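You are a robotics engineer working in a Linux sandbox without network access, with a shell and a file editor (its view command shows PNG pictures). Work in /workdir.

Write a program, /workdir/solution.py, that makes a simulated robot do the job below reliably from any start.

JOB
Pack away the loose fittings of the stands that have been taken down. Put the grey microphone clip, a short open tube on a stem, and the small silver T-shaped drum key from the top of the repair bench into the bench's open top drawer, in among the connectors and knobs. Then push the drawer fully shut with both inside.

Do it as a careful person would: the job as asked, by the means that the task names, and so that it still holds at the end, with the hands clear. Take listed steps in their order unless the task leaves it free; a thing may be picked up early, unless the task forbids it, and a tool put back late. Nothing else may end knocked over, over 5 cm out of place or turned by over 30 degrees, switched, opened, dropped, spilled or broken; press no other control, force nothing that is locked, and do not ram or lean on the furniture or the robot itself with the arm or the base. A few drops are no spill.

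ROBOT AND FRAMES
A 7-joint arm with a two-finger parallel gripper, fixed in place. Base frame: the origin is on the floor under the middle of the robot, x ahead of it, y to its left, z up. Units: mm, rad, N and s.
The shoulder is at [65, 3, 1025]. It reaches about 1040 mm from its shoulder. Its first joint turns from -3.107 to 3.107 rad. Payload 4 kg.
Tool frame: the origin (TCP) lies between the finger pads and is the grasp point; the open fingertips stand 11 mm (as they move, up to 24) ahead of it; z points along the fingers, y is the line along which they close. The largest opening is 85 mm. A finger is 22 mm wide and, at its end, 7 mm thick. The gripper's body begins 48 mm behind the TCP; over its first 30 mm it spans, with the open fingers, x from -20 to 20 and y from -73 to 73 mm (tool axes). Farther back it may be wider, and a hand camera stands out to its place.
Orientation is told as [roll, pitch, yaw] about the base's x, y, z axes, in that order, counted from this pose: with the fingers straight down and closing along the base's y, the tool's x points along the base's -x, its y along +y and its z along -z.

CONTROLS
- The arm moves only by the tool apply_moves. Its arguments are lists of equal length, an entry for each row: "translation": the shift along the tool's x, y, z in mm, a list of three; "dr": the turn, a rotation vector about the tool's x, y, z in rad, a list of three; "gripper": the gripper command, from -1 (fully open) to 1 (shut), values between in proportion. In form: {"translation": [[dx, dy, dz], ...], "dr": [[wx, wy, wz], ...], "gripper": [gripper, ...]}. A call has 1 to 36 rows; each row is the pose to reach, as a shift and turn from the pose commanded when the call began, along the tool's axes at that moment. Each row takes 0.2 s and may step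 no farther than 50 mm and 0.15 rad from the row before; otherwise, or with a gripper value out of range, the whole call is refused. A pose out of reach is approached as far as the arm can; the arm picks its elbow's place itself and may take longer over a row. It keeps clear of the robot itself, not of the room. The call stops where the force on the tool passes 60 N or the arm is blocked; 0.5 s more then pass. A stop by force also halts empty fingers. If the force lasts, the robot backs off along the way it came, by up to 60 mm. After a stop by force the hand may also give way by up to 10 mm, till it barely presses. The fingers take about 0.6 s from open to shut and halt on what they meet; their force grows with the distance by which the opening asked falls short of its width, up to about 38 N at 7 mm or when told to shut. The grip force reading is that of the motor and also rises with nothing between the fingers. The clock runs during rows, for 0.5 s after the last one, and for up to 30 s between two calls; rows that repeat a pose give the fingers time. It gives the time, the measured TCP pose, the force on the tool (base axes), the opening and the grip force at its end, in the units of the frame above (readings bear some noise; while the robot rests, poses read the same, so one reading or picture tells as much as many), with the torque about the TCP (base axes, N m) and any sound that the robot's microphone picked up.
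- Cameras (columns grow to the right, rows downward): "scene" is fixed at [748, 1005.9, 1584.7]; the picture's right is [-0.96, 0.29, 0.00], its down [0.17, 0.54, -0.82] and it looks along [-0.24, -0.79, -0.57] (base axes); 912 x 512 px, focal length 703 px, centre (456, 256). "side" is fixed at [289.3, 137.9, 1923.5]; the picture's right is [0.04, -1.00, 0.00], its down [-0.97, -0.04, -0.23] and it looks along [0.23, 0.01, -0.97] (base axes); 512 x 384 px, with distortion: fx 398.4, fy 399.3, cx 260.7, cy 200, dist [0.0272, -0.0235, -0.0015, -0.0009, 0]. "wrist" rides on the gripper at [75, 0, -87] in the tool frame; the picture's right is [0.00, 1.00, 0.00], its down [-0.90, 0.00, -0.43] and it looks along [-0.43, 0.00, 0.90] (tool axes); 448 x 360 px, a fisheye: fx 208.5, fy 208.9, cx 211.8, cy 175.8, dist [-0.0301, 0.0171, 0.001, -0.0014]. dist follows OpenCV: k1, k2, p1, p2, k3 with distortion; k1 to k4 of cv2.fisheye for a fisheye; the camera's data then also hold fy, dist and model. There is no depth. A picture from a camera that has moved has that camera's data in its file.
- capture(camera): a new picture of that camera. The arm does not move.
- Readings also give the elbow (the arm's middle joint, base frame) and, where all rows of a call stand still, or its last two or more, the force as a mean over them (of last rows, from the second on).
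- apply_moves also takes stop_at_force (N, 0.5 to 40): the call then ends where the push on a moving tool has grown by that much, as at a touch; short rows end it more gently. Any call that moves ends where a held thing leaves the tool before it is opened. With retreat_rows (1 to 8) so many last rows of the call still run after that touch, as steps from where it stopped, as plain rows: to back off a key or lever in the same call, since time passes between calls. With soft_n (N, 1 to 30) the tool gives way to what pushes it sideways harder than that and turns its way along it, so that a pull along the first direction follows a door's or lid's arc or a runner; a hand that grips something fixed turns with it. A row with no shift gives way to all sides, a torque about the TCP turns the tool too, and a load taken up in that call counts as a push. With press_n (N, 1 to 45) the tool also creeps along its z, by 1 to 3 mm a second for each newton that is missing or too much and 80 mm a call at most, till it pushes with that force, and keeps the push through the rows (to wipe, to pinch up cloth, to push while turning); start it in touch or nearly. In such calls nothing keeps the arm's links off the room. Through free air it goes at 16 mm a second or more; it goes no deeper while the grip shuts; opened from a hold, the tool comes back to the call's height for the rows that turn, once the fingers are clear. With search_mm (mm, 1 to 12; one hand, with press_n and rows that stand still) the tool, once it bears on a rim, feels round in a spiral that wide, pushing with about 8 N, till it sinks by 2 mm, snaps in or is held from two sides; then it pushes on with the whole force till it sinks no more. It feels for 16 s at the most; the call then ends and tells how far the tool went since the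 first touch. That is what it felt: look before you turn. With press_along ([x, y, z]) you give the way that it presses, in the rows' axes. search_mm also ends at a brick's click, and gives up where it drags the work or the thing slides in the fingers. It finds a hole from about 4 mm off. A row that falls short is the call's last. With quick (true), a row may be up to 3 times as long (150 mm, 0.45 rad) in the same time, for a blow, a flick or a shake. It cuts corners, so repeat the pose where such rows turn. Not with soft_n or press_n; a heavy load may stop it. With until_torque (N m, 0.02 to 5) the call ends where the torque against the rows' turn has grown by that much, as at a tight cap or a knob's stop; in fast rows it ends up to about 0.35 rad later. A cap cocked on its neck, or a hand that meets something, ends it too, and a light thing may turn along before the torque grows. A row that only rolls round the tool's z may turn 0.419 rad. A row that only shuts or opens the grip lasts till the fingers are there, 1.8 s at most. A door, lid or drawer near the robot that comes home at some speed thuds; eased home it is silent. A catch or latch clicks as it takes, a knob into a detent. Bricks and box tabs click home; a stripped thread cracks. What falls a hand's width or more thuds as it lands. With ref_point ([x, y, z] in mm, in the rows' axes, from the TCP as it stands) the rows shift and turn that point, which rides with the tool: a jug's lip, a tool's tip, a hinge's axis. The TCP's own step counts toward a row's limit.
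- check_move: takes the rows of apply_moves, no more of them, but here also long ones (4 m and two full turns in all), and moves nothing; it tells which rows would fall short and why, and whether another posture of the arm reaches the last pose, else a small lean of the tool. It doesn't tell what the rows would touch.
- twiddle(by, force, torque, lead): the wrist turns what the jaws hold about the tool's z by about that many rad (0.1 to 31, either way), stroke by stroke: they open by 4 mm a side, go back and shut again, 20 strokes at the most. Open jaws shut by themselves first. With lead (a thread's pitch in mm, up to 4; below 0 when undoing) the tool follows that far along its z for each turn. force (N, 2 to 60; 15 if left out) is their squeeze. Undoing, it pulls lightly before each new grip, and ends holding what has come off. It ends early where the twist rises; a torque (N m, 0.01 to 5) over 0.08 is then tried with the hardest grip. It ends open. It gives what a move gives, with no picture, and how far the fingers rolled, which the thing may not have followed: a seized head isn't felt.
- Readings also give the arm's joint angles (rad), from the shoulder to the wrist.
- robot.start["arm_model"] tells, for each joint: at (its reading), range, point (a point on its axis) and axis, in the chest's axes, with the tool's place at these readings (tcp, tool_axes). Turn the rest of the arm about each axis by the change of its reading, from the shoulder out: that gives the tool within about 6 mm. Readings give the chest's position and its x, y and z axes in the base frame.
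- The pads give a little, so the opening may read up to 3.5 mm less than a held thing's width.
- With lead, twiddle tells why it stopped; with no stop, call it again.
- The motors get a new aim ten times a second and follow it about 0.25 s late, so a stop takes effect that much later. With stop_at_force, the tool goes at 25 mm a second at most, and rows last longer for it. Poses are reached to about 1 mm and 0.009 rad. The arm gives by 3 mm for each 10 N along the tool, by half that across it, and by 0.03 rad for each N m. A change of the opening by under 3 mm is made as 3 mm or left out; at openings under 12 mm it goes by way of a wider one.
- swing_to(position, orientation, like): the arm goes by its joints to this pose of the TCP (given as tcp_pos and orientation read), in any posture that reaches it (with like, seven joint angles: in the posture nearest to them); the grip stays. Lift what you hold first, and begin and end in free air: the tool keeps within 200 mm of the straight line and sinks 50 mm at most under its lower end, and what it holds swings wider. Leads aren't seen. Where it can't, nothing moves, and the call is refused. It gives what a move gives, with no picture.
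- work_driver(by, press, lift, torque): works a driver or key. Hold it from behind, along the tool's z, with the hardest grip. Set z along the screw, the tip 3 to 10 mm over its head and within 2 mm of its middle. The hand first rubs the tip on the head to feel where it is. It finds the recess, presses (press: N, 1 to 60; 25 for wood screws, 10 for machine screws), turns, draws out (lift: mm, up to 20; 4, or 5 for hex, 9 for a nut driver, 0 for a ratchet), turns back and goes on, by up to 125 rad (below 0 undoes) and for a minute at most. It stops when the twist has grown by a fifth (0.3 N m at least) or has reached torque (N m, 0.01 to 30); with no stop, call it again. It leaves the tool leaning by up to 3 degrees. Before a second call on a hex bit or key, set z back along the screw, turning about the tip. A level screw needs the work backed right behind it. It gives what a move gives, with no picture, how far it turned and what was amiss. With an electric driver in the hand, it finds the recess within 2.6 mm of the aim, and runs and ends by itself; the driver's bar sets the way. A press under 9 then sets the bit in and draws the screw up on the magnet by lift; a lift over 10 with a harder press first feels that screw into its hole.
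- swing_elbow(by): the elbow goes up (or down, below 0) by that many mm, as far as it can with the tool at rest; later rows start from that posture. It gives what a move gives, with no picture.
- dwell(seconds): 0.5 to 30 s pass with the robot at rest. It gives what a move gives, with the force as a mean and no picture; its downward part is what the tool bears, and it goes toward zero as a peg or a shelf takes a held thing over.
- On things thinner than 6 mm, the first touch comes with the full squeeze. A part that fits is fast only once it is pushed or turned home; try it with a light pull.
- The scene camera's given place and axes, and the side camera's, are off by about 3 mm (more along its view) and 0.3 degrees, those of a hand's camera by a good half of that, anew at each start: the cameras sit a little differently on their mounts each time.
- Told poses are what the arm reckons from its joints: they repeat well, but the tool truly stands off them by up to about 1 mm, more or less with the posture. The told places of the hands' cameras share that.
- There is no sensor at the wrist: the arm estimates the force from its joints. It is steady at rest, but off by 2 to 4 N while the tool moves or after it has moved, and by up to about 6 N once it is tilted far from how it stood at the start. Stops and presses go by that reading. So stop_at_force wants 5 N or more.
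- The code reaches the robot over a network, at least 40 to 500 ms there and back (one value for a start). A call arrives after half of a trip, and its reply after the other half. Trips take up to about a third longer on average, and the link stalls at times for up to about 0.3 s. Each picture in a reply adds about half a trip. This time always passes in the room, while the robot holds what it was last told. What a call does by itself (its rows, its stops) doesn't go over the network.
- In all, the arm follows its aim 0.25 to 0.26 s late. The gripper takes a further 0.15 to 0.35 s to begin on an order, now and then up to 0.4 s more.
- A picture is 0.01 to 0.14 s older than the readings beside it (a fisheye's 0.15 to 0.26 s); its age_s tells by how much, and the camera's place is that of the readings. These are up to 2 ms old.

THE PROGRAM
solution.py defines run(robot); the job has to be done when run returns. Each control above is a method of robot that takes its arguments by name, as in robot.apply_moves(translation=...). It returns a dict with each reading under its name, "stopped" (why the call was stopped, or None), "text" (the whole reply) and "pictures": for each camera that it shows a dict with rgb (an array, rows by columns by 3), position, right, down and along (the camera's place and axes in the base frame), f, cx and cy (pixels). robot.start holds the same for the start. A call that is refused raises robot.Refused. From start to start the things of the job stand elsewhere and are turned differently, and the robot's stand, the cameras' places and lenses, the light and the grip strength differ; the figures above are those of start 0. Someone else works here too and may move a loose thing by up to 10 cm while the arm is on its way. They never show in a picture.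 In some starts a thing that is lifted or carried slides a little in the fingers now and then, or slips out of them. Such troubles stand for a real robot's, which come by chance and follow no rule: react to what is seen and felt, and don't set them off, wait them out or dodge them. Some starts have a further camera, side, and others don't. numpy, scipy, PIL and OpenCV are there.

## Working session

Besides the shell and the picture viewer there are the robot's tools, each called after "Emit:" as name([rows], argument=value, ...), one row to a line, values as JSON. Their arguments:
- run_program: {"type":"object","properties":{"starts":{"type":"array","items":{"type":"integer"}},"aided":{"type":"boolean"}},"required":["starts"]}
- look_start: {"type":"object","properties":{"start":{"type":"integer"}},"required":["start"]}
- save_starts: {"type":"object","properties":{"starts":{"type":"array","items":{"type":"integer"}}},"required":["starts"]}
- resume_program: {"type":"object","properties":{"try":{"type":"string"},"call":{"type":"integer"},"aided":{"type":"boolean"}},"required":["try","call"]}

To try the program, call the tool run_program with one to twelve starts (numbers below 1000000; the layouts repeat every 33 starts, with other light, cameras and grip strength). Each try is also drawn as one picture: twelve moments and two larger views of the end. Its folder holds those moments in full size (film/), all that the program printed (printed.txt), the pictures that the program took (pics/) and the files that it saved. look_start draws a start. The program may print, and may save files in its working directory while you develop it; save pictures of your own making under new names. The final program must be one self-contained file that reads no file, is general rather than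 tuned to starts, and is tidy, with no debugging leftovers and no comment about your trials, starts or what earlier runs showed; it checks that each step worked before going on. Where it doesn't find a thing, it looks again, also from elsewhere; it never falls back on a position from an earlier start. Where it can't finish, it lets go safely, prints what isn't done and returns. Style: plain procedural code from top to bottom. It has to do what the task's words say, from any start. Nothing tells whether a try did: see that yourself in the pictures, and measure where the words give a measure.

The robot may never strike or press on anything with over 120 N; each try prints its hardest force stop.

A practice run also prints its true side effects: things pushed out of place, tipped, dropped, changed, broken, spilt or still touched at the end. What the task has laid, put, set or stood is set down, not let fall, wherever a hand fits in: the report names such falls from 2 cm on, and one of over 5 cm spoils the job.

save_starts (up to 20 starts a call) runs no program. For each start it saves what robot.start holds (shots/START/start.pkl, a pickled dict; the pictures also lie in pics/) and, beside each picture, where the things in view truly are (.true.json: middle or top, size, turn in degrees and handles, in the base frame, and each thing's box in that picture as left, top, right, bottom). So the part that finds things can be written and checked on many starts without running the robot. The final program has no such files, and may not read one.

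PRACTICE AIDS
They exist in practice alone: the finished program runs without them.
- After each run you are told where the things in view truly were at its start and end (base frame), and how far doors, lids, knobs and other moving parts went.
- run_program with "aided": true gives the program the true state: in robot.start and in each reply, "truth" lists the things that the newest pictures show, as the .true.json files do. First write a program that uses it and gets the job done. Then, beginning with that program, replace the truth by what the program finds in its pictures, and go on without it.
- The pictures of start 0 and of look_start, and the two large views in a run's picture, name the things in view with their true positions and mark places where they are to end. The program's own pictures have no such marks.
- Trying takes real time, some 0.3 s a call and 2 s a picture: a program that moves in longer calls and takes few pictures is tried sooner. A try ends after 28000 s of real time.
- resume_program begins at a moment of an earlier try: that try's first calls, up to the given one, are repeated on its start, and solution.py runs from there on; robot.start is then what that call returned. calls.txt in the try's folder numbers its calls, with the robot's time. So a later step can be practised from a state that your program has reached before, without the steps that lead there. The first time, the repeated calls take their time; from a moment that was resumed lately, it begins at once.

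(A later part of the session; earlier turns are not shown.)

View /workdir/v/a.png

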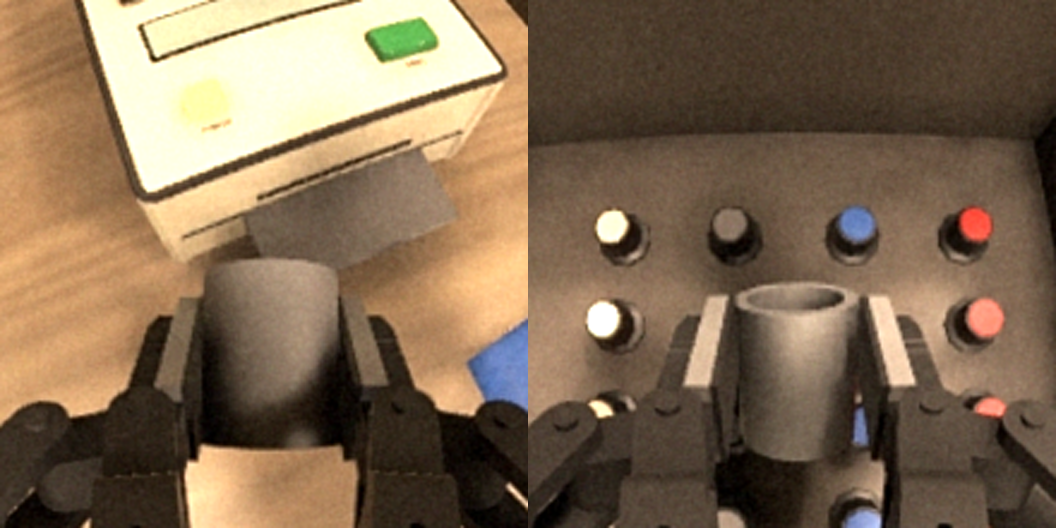

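```bash
cd /workdir && ls && ls src && wc -l src/* && cat build.sh && cat src/00_head.py src/10_arm.py
```

```text
a.txt
b.txt
build.sh
dev.py
kin.py
lib.py
lint.py
mont.py
p.out
pics
runs
shots
showlog.py
solution.py
src
start0
summ.py
summ2.py
t_bench.py
t_cal.py
t_col.py
t_det.py
t_e.py
t_far.py
t_fine.py
t_hand.py
t_map.py
t_p.py
t_plan.py
t_prof.py
t_reach.py
t_slide.py
t_slide2.py
t_x.py
tr.sh
v
00_head.py
10_arm.py
20_see.py
22_things.py
30_plan.py
40_task.py
dev_aided.py
dev_drop.py
dev_end.py
dev_far.py
dev_grip.py
dev_run1.py
dev_slide.py
dev_views.py
dev_wrap.py
  164 src/00_head.py
  126 src/10_arm.py
  189 src/20_see.py
  135 src/22_things.py
  163 src/30_plan.py
  294 src/40_task.py
   21 src/dev_aided.py
   44 src/dev_drop.py
   47 src/dev_end.py
   37 src/dev_far.py
   40 src/dev_grip.py
   76 src/dev_run1.py
   34 src/dev_slide.py
   25 src/dev_views.py
   50 src/dev_wrap.py
 1445 total
#!/bin/bash
cd /workdir
cat src/00_head.py src/10_arm.py src/20_see.py src/22_things.py src/30_plan.py src/40_task.py > solution.py
python3 lint.py
if [ "$1" = dev ]; then
  python3 - >> solution.py <<'P'
import re
names=re.findall(r'^def (\w+)\(',open('src/40_task.py').read(),re.M)
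print('\n_TRACED =',[n for n in names if n not in('run','aimed_at','overview_pose','holding','pushing_pose','drawer_obstacles','gripping','plan_for')]+['search','fit_bench','mount_error','handle_place','slide'])
P
  cat src/dev_wrap.py >> solution.py
fi
"""Put the microphone clip and the drum key into the open bench drawer and push it shut.

The work is planned in the bench's frame: the origin is on the floor under the bench's front edge,
at the drawer's middle; u points into the bench, v to its left, z up. Lengths are in mm.
A hand pose is [u, v, z, heading, lean]: heading is the direction of the hand's camera side, lean
is how far the fingers point that way from straight down. The fingers always close level.
"""
from functools import cache
from itertools import product
from operator import itemgetter

import cv2
import numpy as np
from scipy import fft, ndimage
from scipy.optimize import least_squares
from scipy.spatial.transform import Rotation

# The furniture's measures. The drawer's, along u, count from the face of its front panel.
BENCH_Z, UNDERSIDE_Z, BENCH_END_V = 900.0, 862.0, -260.0
PANEL_Z, PANEL_U, PANEL_V = 852.0, 18.0, 232.0
WALL_Z, FLOOR_Z, INNER_U, INNER_V, OUTER_V = 836.0, 724.0, 26.0, 210.0, 218.0
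HANDLE_Z, HANDLE_U, HANDLE_RADIUS = 797.0, -34.0, 3.5
SHUT_FACE_U = 12.0
CONTENTS_HEIGHT = 20.0
BENCH_AREA = (-10, 330, -270, 220)

# The appliances behind and beside the working part of the bench: (u0, u1, v0, v1, top).
APPLIANCES = [(312, 500, -500, 500, 990), (230, 500, -500, -315, 1160)]

# Short pieces of the furniture's edges, and the drawer's gaudy contents: (kind of mark, u, v, z).
BENCH_MARKS = ([("u", 0, v, z) for v in range(-220, 400, 75) for z in (BENCH_Z, UNDERSIDE_Z)]
               + [("v", u, BENCH_END_V, BENCH_Z) for u in range(40, 300, 75)])
DRAWER_MARKS = ([("u", u, v, z) for v in range(-175, 176, 70)
                 for u, z in ((0, PANEL_Z), (PANEL_U, PANEL_Z), (INNER_U, WALL_Z), (INNER_U + 2, FLOOR_Z))]
                + [("v", u, side * v, z) for u in (65, 135) for side in (1, -1)
                   for v, z in ((INNER_V, WALL_Z), (OUTER_V, WALL_Z), (INNER_V, FLOOR_Z))]
                + [("green", PANEL_U / 2, v, PANEL_Z) for v in range(-175, 176, 70)]
                + [("bar", HANDLE_U, v, HANDLE_Z) for v in (-20, 20)]
                + [("specks", u, v, FLOOR_Z + 12) for u in (90, 160) for v in range(-140, 141, 70)])
# The score of these marks from which on the bench counts as found.
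BENCH_ENOUGH = 30.0

# How much it counts that a thing has bare surroundings, is smooth inside, and is grey.
MATT, SHINY = (0.0, 0.3, 0.4), (0.5, 0.0, 0.1)
# The warmth and greenness of grey, less those of the bench's wood.
GREY = np.float32([-0.28, -0.05])

# The cost of a grasp that serves for a short, low move, but for carrying only as a last resort.
POOR_GRIP = 8
# The hand's leans to choose from, in degrees, each with its cost.
LEANS = {0: 0, 10: 0.7, 18: 1.3, 25: 1.7, 31: 2.2, 37: 2.6, 43: 3, 50: POOR_GRIP, 56: POOR_GRIP + 1}

# Each way in which a thing can rest: the level and half size of its pattern, the turn in degrees
# after which it looks the same, its rods (end, end, radius) and its grips (x, y, z, closing
# direction, width, height of the fingertips, cost).
RESTS = {
    "clip standing": {
        "level": 45.5, "span": 56, "period": 180, "look": MATT,
        "rods": [((0, -20, 45.5), (0, 20, 45.5), 16), ((0, 0, 0), (0, 0, 31), 9)],
        "grips": [(0, 0, 45.5, 0, 32, 27, 0), (0, 0, 45.5, np.pi / 2, 40, 27, POOR_GRIP)]},
    "clip on its side": {
        "level": 16, "span": 60, "period": 360, "look": MATT,
        "rods": [((0, -20, 16), (0, 20, 16), 16), ((14.3, 0, 13.7), (44.9, 0, 8.9), 9)],
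        "grips": [(5, 0, 16, np.pi / 2, 40, 3, 0), (33, 0, 11, np.pi / 2, 18, 2, 1)]},
    "clip on its end": {
        "level": 20, "span": 60, "period": 360, "look": MATT,
        "rods": [((0, 0, 0), (0, 0, 40), 16), ((14.5, 0, 20), (45.5, 0, 20), 9)],
        "grips": [(0, 0, 28, np.pi / 2, 32, 18, 0)]},
    "key lying": {
        "level": 5, "span": 42, "period": 360, "look": SHINY,
        "rods": [((18, -21, 5), (18, 21, 5), 5), ((-23, 0, 5), (13, 0, 5), 5)],
        "grips": [(-3, 0, 5, np.pi / 2, 10, 0.5, 3), (18, 0, 5, np.pi / 2, 42, 0.5, 0),
                  (0, 0, 5, 0, 46, 0.5, 1)]},
}
THINGS = {"microphone clip": {"rests": ["clip standing", "clip on its side", "clip on its end"], "enough": 0.4},
          "drum key": {"rests": ["key lying"], "enough": 0.24}}

FULL_OPENING = 85.0
CARRY_HEIGHT = 42.0
STAND_OFF = 75.0
VIEW_DISTANCE = 190.0
TRAVEL_Z = 1010.0
MAP_HALF = 500


# ---------------------------------------------------------------- geometry

def wrap(angle):
    return (angle + np.pi) % (2 * np.pi) - np.pi


def turn(angle):
    c, s = np.cos(angle), np.sin(angle)
    return np.array([[c, -s, 0], [s, c, 0], [0, 0, 1]])


def hand_axes(heading, lean):
    """The tool's x, y and z as columns."""
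    c, s = np.cos(lean), np.sin(lean)
    return turn(heading) @ np.array([[c, 0, s], [0, -1, 0], [s, 0, -c]])


def to_base(bench, pose):
    position = bench["origin"] + turn(bench["yaw"]) @ pose[:3]
    return position, hand_axes(pose[3] + bench["yaw"], pose[4])


def shifted(pose, u=0.0, v=0.0, z=0.0, back=0.0):
    """The pose, shifted along the bench's axes and back along the fingers."""
    shift = np.array([u, v, z]) - back * hand_axes(pose[3], pose[4])[:, 2]
    return pose + np.r_[shift, 0, 0]


def placed(thing, points):
    """Points of a thing's own frame in the bench's frame."""
    return np.asarray(points, float) @ turn(thing["yaw"]).T + thing["at"]


def rod_axes(a, b):
    along = (b - a) / np.linalg.norm(b - a)
    side = np.cross(along, [0, 0, 1] if abs(along[2]) < 0.9 else [1, 0, 0])
    side /= np.linalg.norm(side)
    return along, side, np.cross(along, side)


@cache
def surface_points(rest):
    points = []
    angles = np.arange(16)[:, None] * np.pi / 8
    for a, b, radius in RESTS[rest]["rods"]:
        a, b = np.array(a, float), np.array(b, float)
        _, side, up = rod_axes(a, b)
        ring = radius * (np.cos(angles) * side + np.sin(angles) * up)
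        points += [middle + ring for middle in np.linspace(a, b, 9)]
    return np.vstack(points)


def tip_reach(opening):
    """How far the fingertips stand ahead of the TCP; the fingers swing on links."""
    return np.sqrt(57.5 ** 2 - (opening / 2 - 5.5) ** 2) - 33.0


def hand_points(opening):
    """Points that outline the fingers, the gripper, its cameras and the wrist, in tool axes."""
    tip, half = tip_reach(opening), opening / 2
    boxes = [(60, 98, -14, 14, -116, -82, 10), (-56, -38, -17, 17, -130, -88, 10),
             (40, 78, -47, 47, -168, -143, 12)]
    for s in (1, -1):
        boxes += [(-11, 11, s * half, s * (half + 7), tip - 26, tip, 4),
                  (-11, 11, s * half, s * (half + 14), tip - 38, tip - 26, 7),
                  (-18, 18, s * half, s * (half + 28), tip - 62, tip - 38, 10),
                  (-20, 20, s * 10, s * (62 + 0.13 * opening), -85, tip - 62, 10)]
    points = []
    for box in boxes:
        sides = [np.linspace(lo, hi, 2 + int(abs(hi - lo) / box[6])) for lo, hi in zip(box[0:6:2], box[1:6:2])]
        grid = np.stack(np.meshgrid(*sides), -1).reshape(-1, 3)
        faces = sum((grid[:, i] == sides[i][0]) * 1 + (grid[:, i] == sides[i][-1]) for i in range(3))
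        points.append(grid[faces >= 2])
    angles = np.arange(16) * np.pi / 8
    for z in np.arange(-72, -320, -16):
        radius = 40 if z > -120 else 47
        points.append(np.c_[radius * np.cos(angles), radius * np.sin(angles), np.full(16, z)])
    return np.vstack(points)


# ---------------------------------------------------------------- the arm

def arm_measures(start):
    model = start["arm_model"]
    points = np.array(model["point"])
    return {"shoulder": np.r_[points[0][:2], points[1][2]] + start["chest position"],
            "upper": np.linalg.norm(points[3] - points[1]),
            "lower": np.linalg.norm(points[5] - points[3]),
            "hand": np.linalg.norm(model["tcp"] - points[5])}


def posture(job, pose):
    """Joint angles for the pose with the elbow up, or None where they come near a limit."""
    arm = job["arm"]
    position, axes = to_base(job["bench"], pose)
    wrist = position - arm["hand"] * axes[:, 2] - arm["shoulder"]
    cosine = (wrist @ wrist - arm["upper"] ** 2 - arm["lower"] ** 2) / (2 * arm["upper"] * arm["lower"])
    if not np.cos(2.4) < cosine < np.cos(0.38):
        return None
    q1, q4 = np.arctan2(wrist[1], wrist[0]), np.arccos(cosine)
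    q2 = (np.arctan2(np.hypot(*wrist[:2]), wrist[2])
          - np.arctan2(arm["lower"] * np.sin(q4), arm["upper"] + arm["lower"] * cosine))
    rest = (turn(q1) @ Rotation.from_euler("y", q2 + q4).as_matrix()).T @ axes @ turn(np.pi)
    q5, q6 = -np.arctan2(rest[1, 2], rest[0, 2]), np.arccos(np.clip(rest[2, 2], -1, 1))
    q7 = -np.arctan2(rest[2, 1], -rest[2, 0])
    wound = abs(pose[3] + job["bench"]["yaw"] - q1 - q7) > np.pi
    if wound or abs(q5) > 1.6 or not 0.25 < q6 < 1.95 or abs(q7) > 2.8:
        return None
    return [float(q) for q in (q1, q2, 0, q4, q5, q6, q7)]


def unwound(job, pose):
    """The same pose with the heading that the last joint reaches without passing its stop."""
    ahead = to_base(job["bench"], pose)[0] - job["arm"]["shoulder"]
    outward = np.arctan2(ahead[1], ahead[0]) - job["bench"]["yaw"]
    return np.r_[pose[:3], outward + wrap(pose[3] - outward), pose[4]]


def in_reach(job, *poses):
    """Whether the straight ways from pose to pose are in reach."""
    way = [p for a, b in zip(poses, poses[1:]) for p in np.linspace(a, b, 5)]
    return all(posture(job, p) for p in way or poses)


def measured_axes(reading):
    return Rotation.from_euler("xyz", reading["orientation"]).as_matrix() @ np.diag([-1.0, 1, -1])


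def hand_pose(job):
    bench, now = job["bench"], job["now"]
    position = turn(-bench["yaw"]) @ (now["tcp_pos"] - bench["origin"])
    axes = turn(-bench["yaw"]) @ measured_axes(now)
    heading = np.arctan2(axes[0, 1], -axes[1, 1])
    return unwound(job, np.r_[position, heading, np.arctan2(axes[2, 0], -axes[2, 2])])


def send(job, poses, **options):
    """Run through the poses, one to a row. False if the arm stopped or fell short."""
    for first in range(0, len(poses), 36):
        here, axes = np.array(job["now"]["tcp_pos"]), measured_axes(job["now"])
        rows = [to_base(job["bench"], pose) for pose in poses[first:first + 36]]
        job["now"] = job["robot"].apply_moves(
            translation=[(axes.T @ (position - here)).tolist() for position, _ in rows],
            dr=[Rotation.from_matrix(axes.T @ goal).as_rotvec().tolist() for _, goal in rows],
            gripper=[1 - 2 * job["opening"] / FULL_OPENING] * len(rows), **options)
        if job["now"]["stopped"] or np.linalg.norm(rows[-1][0] - job["now"]["tcp_pos"]) > 12:
            return False
    return True


def move(job, *poses, step=28.0, **options):
    """Move straight from pose to pose by at most step mm a row, easing out of and into each."""
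    rows, here = [], hand_pose(job)
    for goal in poses:
        length = max(np.linalg.norm((goal - here)[:3]) / step, np.linalg.norm((goal - here)[3:]) / 0.125)
        speeds = np.r_[0.4, np.ones(int(np.ceil(max(length - 0.8, 0)))), 0.4]
        rows += [here + share * (goal - here) for share in np.cumsum(speeds) / speeds.sum()]
        here = goal
    leg = 36 if abs(rows[-1][3] - rows[0][3]) < 2.8 else 22
    return all(send(job, rows[i:i + leg], **options) for i in range(0, len(rows), leg))


def set_opening(job, opening):
    job["opening"] = float(np.clip(opening, 0, FULL_OPENING))
    job["now"] = job["robot"].apply_moves(translation=[[0, 0, 0]] * 4, dr=[[0, 0, 0]] * 4,
                                          gripper=[1 - 2 * job["opening"] / FULL_OPENING] * 4)


def swing(job, pose):
    """Go to the pose by the joints, into the posture with the elbow up."""
    position, _ = to_base(job["bench"], pose)
    orientation = [0.0, float(pose[4]), float(wrap(pose[3] + job["bench"]["yaw"] - np.pi))]
    try:
        job["now"] = job["robot"].swing_to(position=position.tolist(), orientation=orientation,
                                           like=posture(job, pose))
    except job["robot"].Refused:
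        return move(job, pose)
    return not job["now"]["stopped"]


def rise(job):
    """Straight up to the height for travel, and back along the fingers where the reach ends."""
    here = hand_pose(job)
    if here[2] > TRAVEL_Z - 5:
        return True
    up = shifted(here, z=TRAVEL_Z - here[2])
    if not posture(job, up) and here[2] > BENCH_Z:
        up = shifted(here, back=(TRAVEL_Z - here[2]) / np.cos(here[4]))
    return move(job, up)


def travel(job, pose):
    """Take the empty hand to the pose, over all that stands on the bench."""
    if not rise(job):
        return False
    above = shifted(pose, back=max(TRAVEL_Z - pose[2], 0) / np.cos(pose[4]))
    if pose[2] < BENCH_Z + 50:
        above = shifted(pose, z=TRAVEL_Z - pose[2])
    if in_reach(job, hand_pose(job), above) and abs(job["now"]["joint angles"][2]) < 0.8:
        if move(job, above, pose, step=40):
            return True
        if job["now"]["stopped"] or not rise(job):
            return False
    return swing(job, above) and move(job, pose)
```

```bash
cd /workdir && cat src/20_see.py
```

```text
# ---------------------------------------------------------------- pictures

def camera_axes(view):
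    return np.array([view["right"], view["down"], view["along"]])


def project(view, points):
    """The pixels of points in the base frame; far outside for points that the lens doesn't see."""
    axes = np.float32(camera_axes(view))
    x, y, z = np.moveaxis((np.float32(points) - np.float32(view["position"])) @ axes.T, -1, 0)
    aside = np.hypot(x, y) + 1e-6
    angle, k = np.arctan2(aside, z), np.float32(view.get("dist", np.zeros(5)))
    if view.get("model") == "fisheye":
        radius = angle * np.polyval(np.r_[k[::-1], np.float32(1)], angle ** 2)
    else:
        slope = np.tan(np.minimum(angle, 0.8))
        radius = slope * (1 + k[0] * slope ** 2 + k[1] * slope ** 4)
    scale = np.where(angle < 1.5, radius, 9) / aside
    return np.float32(np.stack([view["cx"] + view["f"] * x * scale,
                                view["cy"] + view.get("fy", view["f"]) * y * scale], -1))


def view_of(reading, camera):
    """A camera's data with layers: light, warmth and greenness as logarithms, and what is in sight."""
    view = dict(reading["pictures"][camera])
    red, green, blue = cv2.split(np.log(cv2.GaussianBlur(np.float32(view["rgb"]), (0, 0), 0.6) + 12))
    seen = np.ones(red.shape, np.float32)
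    if camera == "wrist":
        rows, columns = np.indices(red.shape)
        seen[np.hypot(columns - view["cx"], rows - view["cy"]) > 1.09 * view["f"]] = 0
        hand, tip = hand_points(reading["width"]), tip_reach(reading["width"])
        hand = hand[(abs(hand[:, 0]) <= 20) & (hand[:, 2] >= -85)]
        pixels = np.rint(project(view, hand @ measured_axes(reading).T + reading["tcp_pos"])).astype(np.int32)
        parts = [hand[:, 2] < tip - 61]
        for side in (hand[:, 1] >= 0, hand[:, 1] <= 0):
            parts += [side & (hand[:, 2] > tip - 39) & (abs(hand[:, 0]) < 12), side & (hand[:, 2] < tip - 37)]
        for part in parts:
            cv2.fillConvexPoly(seen, cv2.convexHull(pixels[part]), 0)
    seen = cv2.erode(seen, np.ones((5, 5)), borderValue=0)
    view["layers"] = cv2.merge([(red + green + blue) / 3, red - blue, 2 * green - red - blue, seen])
    return view


def remounted(view, mount):
    """The view with its camera turned and shifted by the mount's error, given in the camera's axes."""
    axes = camera_axes(view)
    right, down, along = Rotation.from_rotvec(mount[:3]).as_matrix() @ axes
    return dict(view, right=right, down=down, along=along, position=view["position"] + mount[3:] @ axes)


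def look(job):
    """A picture from the wrist, taken once the arm has come to rest."""
    job["now"] = job["robot"].dwell(seconds=0.5)
    reading = dict(job["now"], pictures=job["robot"].capture(camera="wrist")["pictures"])
    return remounted(view_of(reading, "wrist"), job["mount"])


def sample(view, bench, points):
    """The view's layers at a table of points in the bench's frame."""
    pixels = project(view, np.float32(points) @ np.float32(turn(bench["yaw"]).T) + np.float32(bench["origin"]))
    return cv2.remap(view["layers"], pixels, None, cv2.INTER_LINEAR)


def level_grid(us, vs, z):
    return np.stack(np.broadcast_arrays(np.float32(us)[:, None], np.float32(vs), np.float32(z)), -1)


# ---------------------------------------------------------------- finding the bench and its drawer

def mark_map(plan, kind, step):
    """How clearly a plan view shows an edge across u or v, a green or bright bar, or coloured specks."""
    if kind == "v":
        return mark_map(cv2.transpose(plan), "u", step).T
    length, gap = int(70 / step) | 1, max(round(7 / step), 1)
    seen = cv2.erode(np.float32(plan[..., 3] > 0.99), np.ones((3, length)))
    if kind == "specks":
        tint = (plan - cv2.blur(plan, (length, length))) ** 2 @ np.float32([0, 1, 1, 0])
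        share = cv2.blur(np.float32(tint > 0.25) * seen, (length, length))
        return np.minimum(share / 0.06, 1)
    plan = cv2.blur(plan, (length, 1))
    if kind == "green":
        green, inward = cv2.blur(plan[..., 2] - plan[..., 1], (1, gap | 1)), -round(20 / step)
        return np.tanh((green - np.roll(green, inward, 0)) / 0.25) * seen * np.roll(seen, inward, 0)
    if kind == "bar":
        light = plan[..., 0]
        ridge = light - np.max([np.roll(light, shift * gap, 0) for shift in (-2, -1, 1, 2)], axis=0)
        return 3 * np.tanh(np.maximum(ridge, 0) / 0.25) * seen
    change = cv2.Sobel(plan, cv2.CV_32F, 0, 1, ksize=1)
    strength = np.tanh(np.sqrt((change * change) @ np.float32([1, 1, 1, 0])) / (0.12 + 0.04 * step)) * seen
    return (strength - cv2.blur(strength, (1, int(120 / step) | 1))) * seen


def marks_seen(maps, marks, step, corner, size):
    """How clearly the marks show, for each place of their origin in a window of the maps."""
    return sum(maps[kind, z][corner[0] + round(u / step):, corner[1] + round(v / step):][:size[0], :size[1]]
               for kind, u, v, z in marks)


def fit_bench(views, guess, span, step, turns, faces):
    """The frame near the guess, and the drawer's place in it, at which most of their edges show."""
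    margin, count = int(480 / step), 2 * int(span / step) + 1
    size = count + 2 * margin
    half = int(size / 2 * (1 + np.sin(min(max(np.abs(turns)), 0.45))))
    line = np.arange(-half, half + 1) * step
    kinds = {(kind, z) for kind, _, _, z in BENCH_MARKS + DRAWER_MARKS}
    plans = {z: [sample(view, guess, level_grid(line, line, z)) for view in views] for z in {z for _, z in kinds}}
    faces = np.arange(round(faces[0] / step), round(faces[1] / step) + 1)
    best = {"score": -np.inf}
    for angle in turns:
        spin = turn(-angle)[:2, :2]
        warp = np.c_[spin, half - spin @ [size // 2, size // 2]]
        turned = {z: [cv2.warpAffine(plan, warp, (size, size), flags=cv2.WARP_INVERSE_MAP | cv2.INTER_LINEAR)
                      for plan in plans[z]] for z in plans}
        maps = {(kind, z): sum(mark_map(plan, kind, step) for plan in turned[z]) for kind, z in kinds}
        fixed = marks_seen(maps, BENCH_MARKS, step, (margin, margin), (count, count))
        sliding = marks_seen(maps, DRAWER_MARKS, step, (margin + faces[0], margin), (count + len(faces), count))
        slid = np.stack([sliding[i:i + count] for i in range(len(faces))])
        scores = fixed + slid.max(0)
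        row, column = np.unravel_index(scores.argmax(), scores.shape)
        if scores[row, column] > best["score"]:
            shift = turn(guess["yaw"] + angle) @ [(row - count // 2) * step, (column - count // 2) * step, 0]
            best = {"origin": guess["origin"] + shift, "yaw": guess["yaw"] + angle,
                    "face": faces[slid[:, row, column].argmax()] * step, "score": scores[row, column]}
    return best


def coloured_spots(view, bench):
    """The middles of the coloured spots in the drawer, as points of the base frame at their usual height."""
    corner = np.array([bench["face"] + INNER_U, -INNER_V, FLOOR_Z + 13])
    plan = sample(view, bench, level_grid(np.arange(corner[0], 0), np.arange(-INNER_V, INNER_V), corner[2]))
    tint = np.linalg.norm(plan[..., 1:3] - np.median(plan[..., 1:3], (0, 1)), axis=2)
    hidden = cv2.dilate(np.uint8(plan[..., 3] < 0.99), np.ones((7, 7)), borderValue=1)
    count, labels, stats, middles = cv2.connectedComponentsWithStats(np.uint8(tint > 0.45))
    whole = [i for i in range(1, count) if 60 < stats[i, cv2.CC_STAT_AREA] < 700 and not hidden[labels == i].any()]
    return (np.c_[middles[whole, ::-1], np.zeros(len(whole))] + corner) @ turn(bench["yaw"]).T + bench["origin"]


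def mount_error(views, bench):
    """The wrist camera's turn and shift that make its rays to the same spots meet."""
    spots = [coloured_spots(view, bench) for view in views]
    anchors = max(spots, key=len)
    rays, paired = np.zeros((len(anchors), len(views), 3)), np.zeros((len(anchors), len(views)))
    for i, (view, own) in enumerate(zip(views, spots)):
        if len(own):
            apart = np.linalg.norm(anchors[:, None] - own, axis=2)
            ray = (own[apart.argmin(1)] - view["position"]) @ camera_axes(view).T
            rays[:, i], paired[:, i] = ray / np.linalg.norm(ray, axis=1)[:, None], apart.min(1) < 14
    rays, paired = rays[paired.sum(1) > 1], paired[paired.sum(1) > 1]
    if len(rays) < 5:
        return np.zeros(6)
    spread = np.array([0.005, 0.005, 0.005, 2, 2, 2.5])

    def misses(scaled):
        moved = [remounted(view, scaled * spread) for view in views]
        eyes = np.array([view["position"] for view in moved])
        ways = np.einsum("svi,vij->svj", rays, [camera_axes(view) for view in moved])
        across = (np.eye(3) - ways[..., None] * ways[..., None, :]) * paired[..., None, None]
        points = np.linalg.solve(across.sum(1), np.einsum("svij,vj->si", across, eyes)[..., None])[..., 0]
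        return np.r_[np.einsum("svij,svj->svi", across, points[:, None] - eyes).ravel(), scaled]

    return least_squares(misses, np.zeros(6), loss="soft_l1", f_scale=0.7).x * spread


def handle_place(view, bench):
    """Where along u the drawer's handle shows, or None."""
    us = np.arange(-430.0, 10)
    clearness = mark_map(sample(view, bench, level_grid(us, np.arange(-40, 41), HANDLE_Z)), "bar", 1)[:, 40]
    return us[clearness > clearness.max() - 0.2].mean() if clearness.max() > 2 else None


def contents_map(views, bench):
    """Where the drawer's floor isn't bare in any of the views."""
    us, vs = np.arange(round(bench["face"]), 40), np.arange(-INNER_V, INNER_V, dtype=int)
    taken = np.zeros((len(us), len(vs)), np.uint8)
    for height in (3, 10):
        bare = np.zeros_like(taken)
        for view in views:
            plan = sample(view, bench, level_grid(us, vs, FLOOR_Z + height))
            floor = (cv2.medianBlur(np.uint8(np.clip(plan[..., :3] * 35 + 50, 0, 255)), 61) - 49.5) / 35
            odd = np.linalg.norm((plan[..., :3] - floor) * [1, 1.5, 1], axis=2) > 0.2
            odd |= edge_field(plan[..., :3])[..., 2] > 0.05 ** 2
            odd = ndimage.binary_fill_holes(cv2.morphologyEx(np.uint8(odd), cv2.MORPH_CLOSE, disc(3)))
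            bare |= ~odd & (plan[..., 3] > 0.99)
        taken |= cv2.morphologyEx(1 - bare, cv2.MORPH_OPEN, disc(2))
    mask = blank_map() + 1
    mask[np.ix_(us + MAP_HALF, vs + MAP_HALF)] = taken
    return mask
```

```bash
cd /workdir && cat src/22_things.py src/30_plan.py
```

```text
# ---------------------------------------------------------------- finding the things

def eye_of(view, bench):
    return turn(-bench["yaw"]) @ (view["position"] - bench["origin"])


def rods_as_seen(thing, eye, level):
    """Where on a level plane the eye sees the points of each of the thing's two rods."""
    points = placed(thing, surface_points(thing["rest"]))
    return np.split(eye[:2] + (points[:, :2] - eye[:2]) * (eye[2] - level) / (eye[2] - points[:, 2:]), 2)


def silhouette(thing, eye, level):
    return np.max([map_hull(flat) for flat in rods_as_seen(thing, eye, level)], axis=0)


def edge_field(image):
    """The cosine and sine of twice the direction in which the image changes, times the change squared."""
    du, dv = (cv2.Sobel(image, cv2.CV_32F, *order, scale=1 / 8).reshape(*image.shape[:2], -1)
              for order in ((0, 1), (1, 0)))
    return np.dstack([(du * du - dv * dv).sum(2), 2 * (du * dv).sum(2), (du * du + dv * dv).sum(2)])


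def clues(plan, wood, step):
    """Of a plan view: the edges' directions and strength, how far from grey it is, and what is in sight."""
    seen = cv2.erode(np.float32(plan[..., 3] > 0.99), np.ones((3, 3)))
    field = edge_field(plan[..., :3] * np.float32([1, 2, 1]))
    field /= field[..., 2:] + (0.02 * step) ** 2
    tint = np.minimum(np.linalg.norm(plan[..., 1:3] - wood - GREY, axis=2) / np.linalg.norm(GREY), 1.5)
    return np.array([*cv2.split(field), tint, seen]) * seen


def pattern(thing, eye, level, step):
    """The weights that the clues get around the thing, as the eye sees it on a level plane."""
    half = int(RESTS[thing["rest"]]["span"] / step)
    shape = np.zeros((2 * half + 1, 2 * half + 1), np.uint8)
    for flat in rods_as_seen(thing, eye, level):
        corners = np.rint(16 * ((flat - thing["at"][:2]) / step + half))[:, ::-1].astype(np.int32)
        cv2.fillConvexPoly(shape, cv2.convexHull(corners), 255, cv2.LINE_8, 4)
    field = edge_field(cv2.GaussianBlur(shape / np.float32(255), (0, 0), 0.9))
    field /= field[..., 2].sum()
    inner = np.float32(cv2.distanceTransform(shape, cv2.DIST_L2, 3) * step > 3)
    ring = np.float32(abs(cv2.distanceTransform(255 - shape, cv2.DIST_L2, 3) * step - 7) < 3)
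    inner, ring = inner / inner.sum(), ring / ring.sum()
    bare, smooth, grey = RESTS[thing["rest"]]["look"]
    return np.array([field[..., 0], field[..., 1], -bare * ring - smooth * inner, -grey * inner, field[..., 2]])


def match(job, view, rest, middle, reach, yaws, step):
    """The best fit of a resting thing within reach of the middle, with its score.
    Where the view comes with a former one from the same place, only what is new counts."""
    level = middle[2] + RESTS[rest]["level"]
    count, eye = int(reach / step), eye_of(view, job["bench"])
    half = count + int(RESTS[rest]["span"] / step)
    line = np.arange(-half, half + 1) * step
    grid = level_grid(middle[0] + line, middle[1] + line, level)
    found = clues(sample(view, job["bench"], grid), job["wood"], step)
    if "former" in view:
        found[:4] -= clues(sample(view["former"], job["bench"], grid), job["wood"], step)[:4] * found[4]
    size = [fft.next_fast_len(len(line), real=True)] * 2
    spectrum = fft.rfft2(found, size)
    best = {"rest": rest, "at": middle, "yaw": 0.0, "score": -1.0}
    for yaw in yaws if found[4].any() else []:
        weights = pattern({"rest": rest, "at": middle, "yaw": yaw}, eye, level, step)
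        product = spectrum * fft.rfft2(weights, size).conj()
        total, in_sight = fft.irfft2([product[:4].sum(0), product[4]], size)[:, :2 * count + 1, :2 * count + 1]
        scores = total / np.maximum(in_sight, 0.8)
        row, column = np.unravel_index(scores.argmax(), scores.shape)
        if scores[row, column] > best["score"]:
            best = {"rest": rest, "at": middle + np.array([row - count, column - count, 0]) * step, "yaw": yaw,
                    "score": scores[row, column]}
    return best


def refine(job, view, thing):
    for reach, spread, step in ((6, 15, 1.0), (2, 3, 0.5)):
        yaws = thing["yaw"] + np.radians(np.linspace(-spread, spread, 7))
        thing = match(job, view, thing["rest"], thing["at"], reach, yaws, step)
    return thing


def best_of(fits):
    return max(filter(None, fits), key=itemgetter("score"), default=None)


def search(job, view, name, area, z):
    """The best fit of the named thing, resting at the height z in the area (u0, u1, v0, v1), or None."""
    tiles = [np.array([u, v, z]) for u in np.arange(area[0], area[1], 70) + 35
             for v in np.arange(area[2], area[3], 70) + 35]
    fits = []
    for rest in THINGS[name]["rests"]:
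        yaws = np.radians(np.arange(0, RESTS[rest]["period"], 15))
        rough = sorted((match(job, view, rest, tile, 36, yaws, 1.5) for tile in tiles), key=itemgetter("score"))
        fits += [refine(job, view, fit) for fit in rough[-4:] if fit["score"] > THINGS[name]["enough"] / 2]
    return best_of(fit for fit in fits if fit["score"] > THINGS[name]["enough"])


def around(thing, reach):
    u, v, _ = thing["at"]
    return u - reach, u + reach, v - reach, v + reach


def bench_colour(view, bench):
    plan = sample(view, bench, level_grid(np.arange(10, 300, 4), np.arange(-250, 200, 4), BENCH_Z))
    return np.median(plan[plan[..., 3] > 0.99][:, 1:3], axis=0)


def clutter(job, view, thing):
    """What else stands on the bench, as obstacles: all that isn't wood, and higher where it is broad."""
    line = np.arange(-MAP_HALF, MAP_HALF)
    plan = sample(view, job["bench"], level_grid(line, line, BENCH_Z + 3))
    mask = np.uint8(np.linalg.norm(plan[..., 1:3] - job["wood"], axis=2) > 0.15) & (plan[..., 3] > 0.99)
    own = silhouette(thing, eye_of(view, job["bench"]), BENCH_Z + 3)
    mask &= map_box(5, MAP_HALF, BENCH_END_V + 5, MAP_HALF) & ~cv2.dilate(own, disc(5))
    return ([obstacle(cv2.morphologyEx(mask, cv2.MORPH_OPEN, disc(1)), BENCH_Z + 8, 2),
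             obstacle(cv2.morphologyEx(mask, cv2.MORPH_OPEN, disc(14)), BENCH_Z + 30, 2)]
            + [obstacle(map_box(*box), top, 5) for *box, top in APPLIANCES])


def slide(bench, thing, gripped, lifted):
    """How far the thing has sunk in the fingers between two views; infinite if it isn't recognised."""
    level = thing["at"][2] + RESTS[thing["rest"]]["level"]
    us, vs = (round(middle) + np.arange(-55, 55) for middle in thing["at"][:2])
    own = cv2.dilate(silhouette(thing, eye_of(gripped, bench), level), disc(2))
    own = own[np.ix_(us + MAP_HALF, vs + MAP_HALF)]
    edges = []
    for view, sunk in [(gripped, 0)] + [(lifted, sunk) for sunk in range(13)]:
        plan = sample(dict(gripped, layers=view["layers"]), bench, level_grid(us, vs, level - sunk))
        field, seen = edge_field(plan[..., :3]), cv2.erode(plan[..., 3], np.ones((3, 3))) > 0.99
        field = field[..., :2] * (own * seen / (field[..., 2] + 0.1 ** 2))[..., None]
        edges.append(field.ravel() / (np.linalg.norm(field) + 1e-6))
    likeness = np.array(edges[1:]) @ edges[0]
    return likeness.argmax() if likeness.max() > 0.3 else np.inf

# ---------------------------------------------------------------- choosing grasps and places

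def blank_map():
    """A map of the bench's frame, a pixel to a mm: rows go along u, columns along v."""
    return np.zeros((2 * MAP_HALF, 2 * MAP_HALF), np.uint8)


def disc(radius):
    return cv2.getStructuringElement(cv2.MORPH_ELLIPSE, (2 * radius + 1, 2 * radius + 1))


def map_box(u0, u1, v0, v1):
    mask = blank_map()
    u0, u1, v0, v1 = (int(np.clip(round(x) + MAP_HALF, 0, 2 * MAP_HALF)) for x in (u0, u1, v0, v1))
    mask[u0:u1 + 1, v0:v1 + 1] = 1
    return mask


def map_hull(points):
    mask = blank_map()
    cv2.fillConvexPoly(mask, cv2.convexHull(np.rint(points[:, 1::-1] + MAP_HALF).astype(np.int32)), 1)
    return mask


def footprint(thing):
    rods = np.split(placed(thing, surface_points(thing["rest"])), len(RESTS[thing["rest"]]["rods"]))
    return np.max([map_hull(rod) for rod in rods], axis=0)


def obstacle(mask, top, margin):
    """What stands on the mask up to the height top, and should be passed by the margin."""
    outside = cv2.distanceTransform(1 - mask, cv2.DIST_L2, cv2.DIST_MASK_PRECISE)
    inside = cv2.distanceTransform(mask, cv2.DIST_L2, cv2.DIST_MASK_PRECISE)
    return {"distance": np.minimum(outside, 999) - inside, "top": top, "margin": margin}


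def furniture(bench):
    face = bench["face"]
    walls = map_box(face, 0, -PANEL_V, PANEL_V) - map_box(face + INNER_U, 0, -INNER_V, INNER_V)
    return [obstacle(map_box(0, MAP_HALF, BENCH_END_V, MAP_HALF), BENCH_Z, 8), obstacle(walls, PANEL_Z, 8)]


def slack(obstacles, points, shifts=np.zeros((1, 2))):
    """For each level shift: by how much the points, coming from above, clear all the margins."""
    least = np.full(len(shifts), 20.0)
    points = points[np.argsort(points[:, 2])]
    cells = np.clip(np.rint(points[:, :2]) + MAP_HALF, 0, 2 * MAP_HALF - 1).astype(np.int32) @ [2 * MAP_HALF, 1]
    cells, lowest = np.unique(cells, return_index=True)
    steps = np.rint(shifts).astype(np.int32) @ [2 * MAP_HALF, 1]
    for item in obstacles:
        over = (points[lowest, 2] - item["top"]).astype(np.float32)
        low = over < item["margin"] + 8
        if low.any():
            aside, over = item["distance"].take(cells[low] + steps[:, None], mode="clip"), over[low]
            apart = np.sqrt(np.maximum(aside, 0) ** 2 + np.maximum(over, 0) ** 2)
            clear = apart + np.minimum(np.maximum(aside, over), 0)
            least = np.minimum(least, clear.min(1) - item["margin"])
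    return least


def hand_at(pose, points):
    return points @ hand_axes(pose[3], pose[4]).T + pose[:3]


def grip_pose(grip, side, lean):
    """The hand's pose in the thing's frame: the fingers' lower corners at the grip's tip height,
    and what the pads span at the grip's height centred on its point."""
    x, y, z, closing, width, tip_z, _ = grip
    heading, depth = closing + side * np.pi / 2, z - tip_z
    behind = depth * np.tan(lean)
    ahead = min(depth / max(np.tan(lean), 1e-6), 22 / np.cos(lean) - behind)
    corner = np.array([x, y, tip_z]) - turn(heading)[:, 0] * (ahead - behind) / 2
    return np.r_[corner - hand_axes(heading, lean) @ [-11, 0, tip_reach(width)], heading, lean]


def pose_on(job, thing, local):
    return unwound(job, np.r_[placed(thing, local[:3]), local[3] + thing["yaw"], local[4]])


def carried(thing, pose):
    """The pose that holds the thing at the height for carrying."""
    return shifted(pose, z=BENCH_Z + CARRY_HEIGHT - thing["at"][2])


def grasp_options(job, thing, obstacles):
    """The ways to take the thing that are in reach, with the least leans that do."""
    options = []
    for grip in RESTS[thing["rest"]]["grips"]:
        width = grip[4]
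        for side in (1, -1):
            found = 0
            for lean, cost in LEANS.items():
                local = grip_pose(grip, side, np.radians(lean))
                pose = pose_on(job, thing, local)
                if not in_reach(job, shifted(pose, back=STAND_OFF), pose, carried(thing, pose)):
                    continue
                room, opening = max((min(slack(obstacles, hand_at(pose, hand_points(width + gap)))[0], 3)
                                     + gap / 8, width + gap) for gap in (10, 16, 24))
                options.append({"local": local, "width": width, "opening": opening, "depth": grip[2] - grip[5],
                                "poor": max(grip[6], cost) >= POOR_GRIP, "score": room - grip[6] - cost})
                found += 1
                if found == 2:
                    break
    return sorted(options, key=itemgetter("score"), reverse=True)


def free_spots(bench, rest, obstacles):
    """For each turn of the thing, the spots on the drawer's floor where it has most room."""
    spots = np.mgrid[round(bench["face"]) + INNER_U + 40:-40:2, 45 - INNER_V:INNER_V - 45:2].reshape(2, -1).T
    spots = spots[slack(obstacles, np.array([[0, 0, FLOOR_Z]]), spots) > 2]
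    result = []
    for yaw in np.radians(np.arange(0, 360, 15)):
        room = slack(obstacles, surface_points(rest) @ turn(yaw).T + [0, 0, FLOOR_Z], spots)
        good = np.flatnonzero(room > min(room.max(initial=0), 5) - 3)
        good = good[::1 + len(good) // 500]
        if len(good):
            result.append((yaw, spots[good], room[good]))
    return result


def choose_place(job, thing, options, obstacles, reserved=()):
    """The best of the grasps, together with a place in the drawer for it."""
    best = None
    spots = free_spots(job["bench"], thing["rest"], obstacles[2:] + list(reserved))
    for option in options:
        points = hand_points(option["width"] + 6)
        start = carried(thing, pose_on(job, thing, option["local"]))
        for yaw, shifts, room in spots:
            if best and option["score"] + min(room.max(), 7) < best["score"]:
                continue
            goal = {"rest": thing["rest"], "at": np.array([0, 0, FLOOR_Z]), "yaw": yaw}
            hand = hand_at(pose_on(job, goal, option["local"]), points)
            room = np.minimum(room, slack(obstacles[2:], hand, shifts))
            walls = slack(obstacles[:2], hand, shifts)
            scores = np.where(walls < 0, -np.inf, np.minimum(room, 7) + 0.05 * room + 0.1 * walls)
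            for i in np.argsort(-scores)[:40:8]:
                goal["at"] = np.r_[shifts[i], FLOOR_Z]
                pose = pose_on(job, goal, option["local"])
                score = option["score"] + scores[i] - 0.8 * abs(pose[3] - start[3])
                if scores[i] == -np.inf or (best and score < best["score"]):
                    break
                if in_reach(job, start, carried(goal, pose), pose):
                    best = dict(option, goal=goal, score=score, room=room[i])
                    break
    return best


def handier_pose(job, plan, obstacles):
    """The nearest pose, by a clear way over the bench, that leaves the thing in reach of a good grip."""
    thing, start = plan["thing"], pose_on(job, plan["thing"], plan["local"])
    body, hand = placed(thing, surface_points(thing["rest"])), hand_points(plan["opening"])
    steps = product(range(0, 40 - round(thing["at"][0]), -15), range(-100, 101, 20), range(-60, 61, 15))
    for u, v, degrees in sorted(steps, key=np.linalg.norm)[1:500]:
        goal = dict(thing, at=thing["at"] + [u, v, 0], yaw=thing["yaw"] + np.radians(degrees))
        end = pose_on(job, goal, plan["local"])
        if (goal["at"][1] > BENCH_END_V + 40 and in_reach(job, start, end, carried(goal, end))
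                and slack(obstacles, body, np.linspace([u / 9, v / 9], [u, v], 9)).min() > 3
                and slack(obstacles, hand_at(end, hand))[0] > 0):
            options = grasp_options(job, dict(goal, at=goal["at"] + [10, 0, 0]), obstacles)
            if options and not options[0]["poor"]:
                return end
    return None
```

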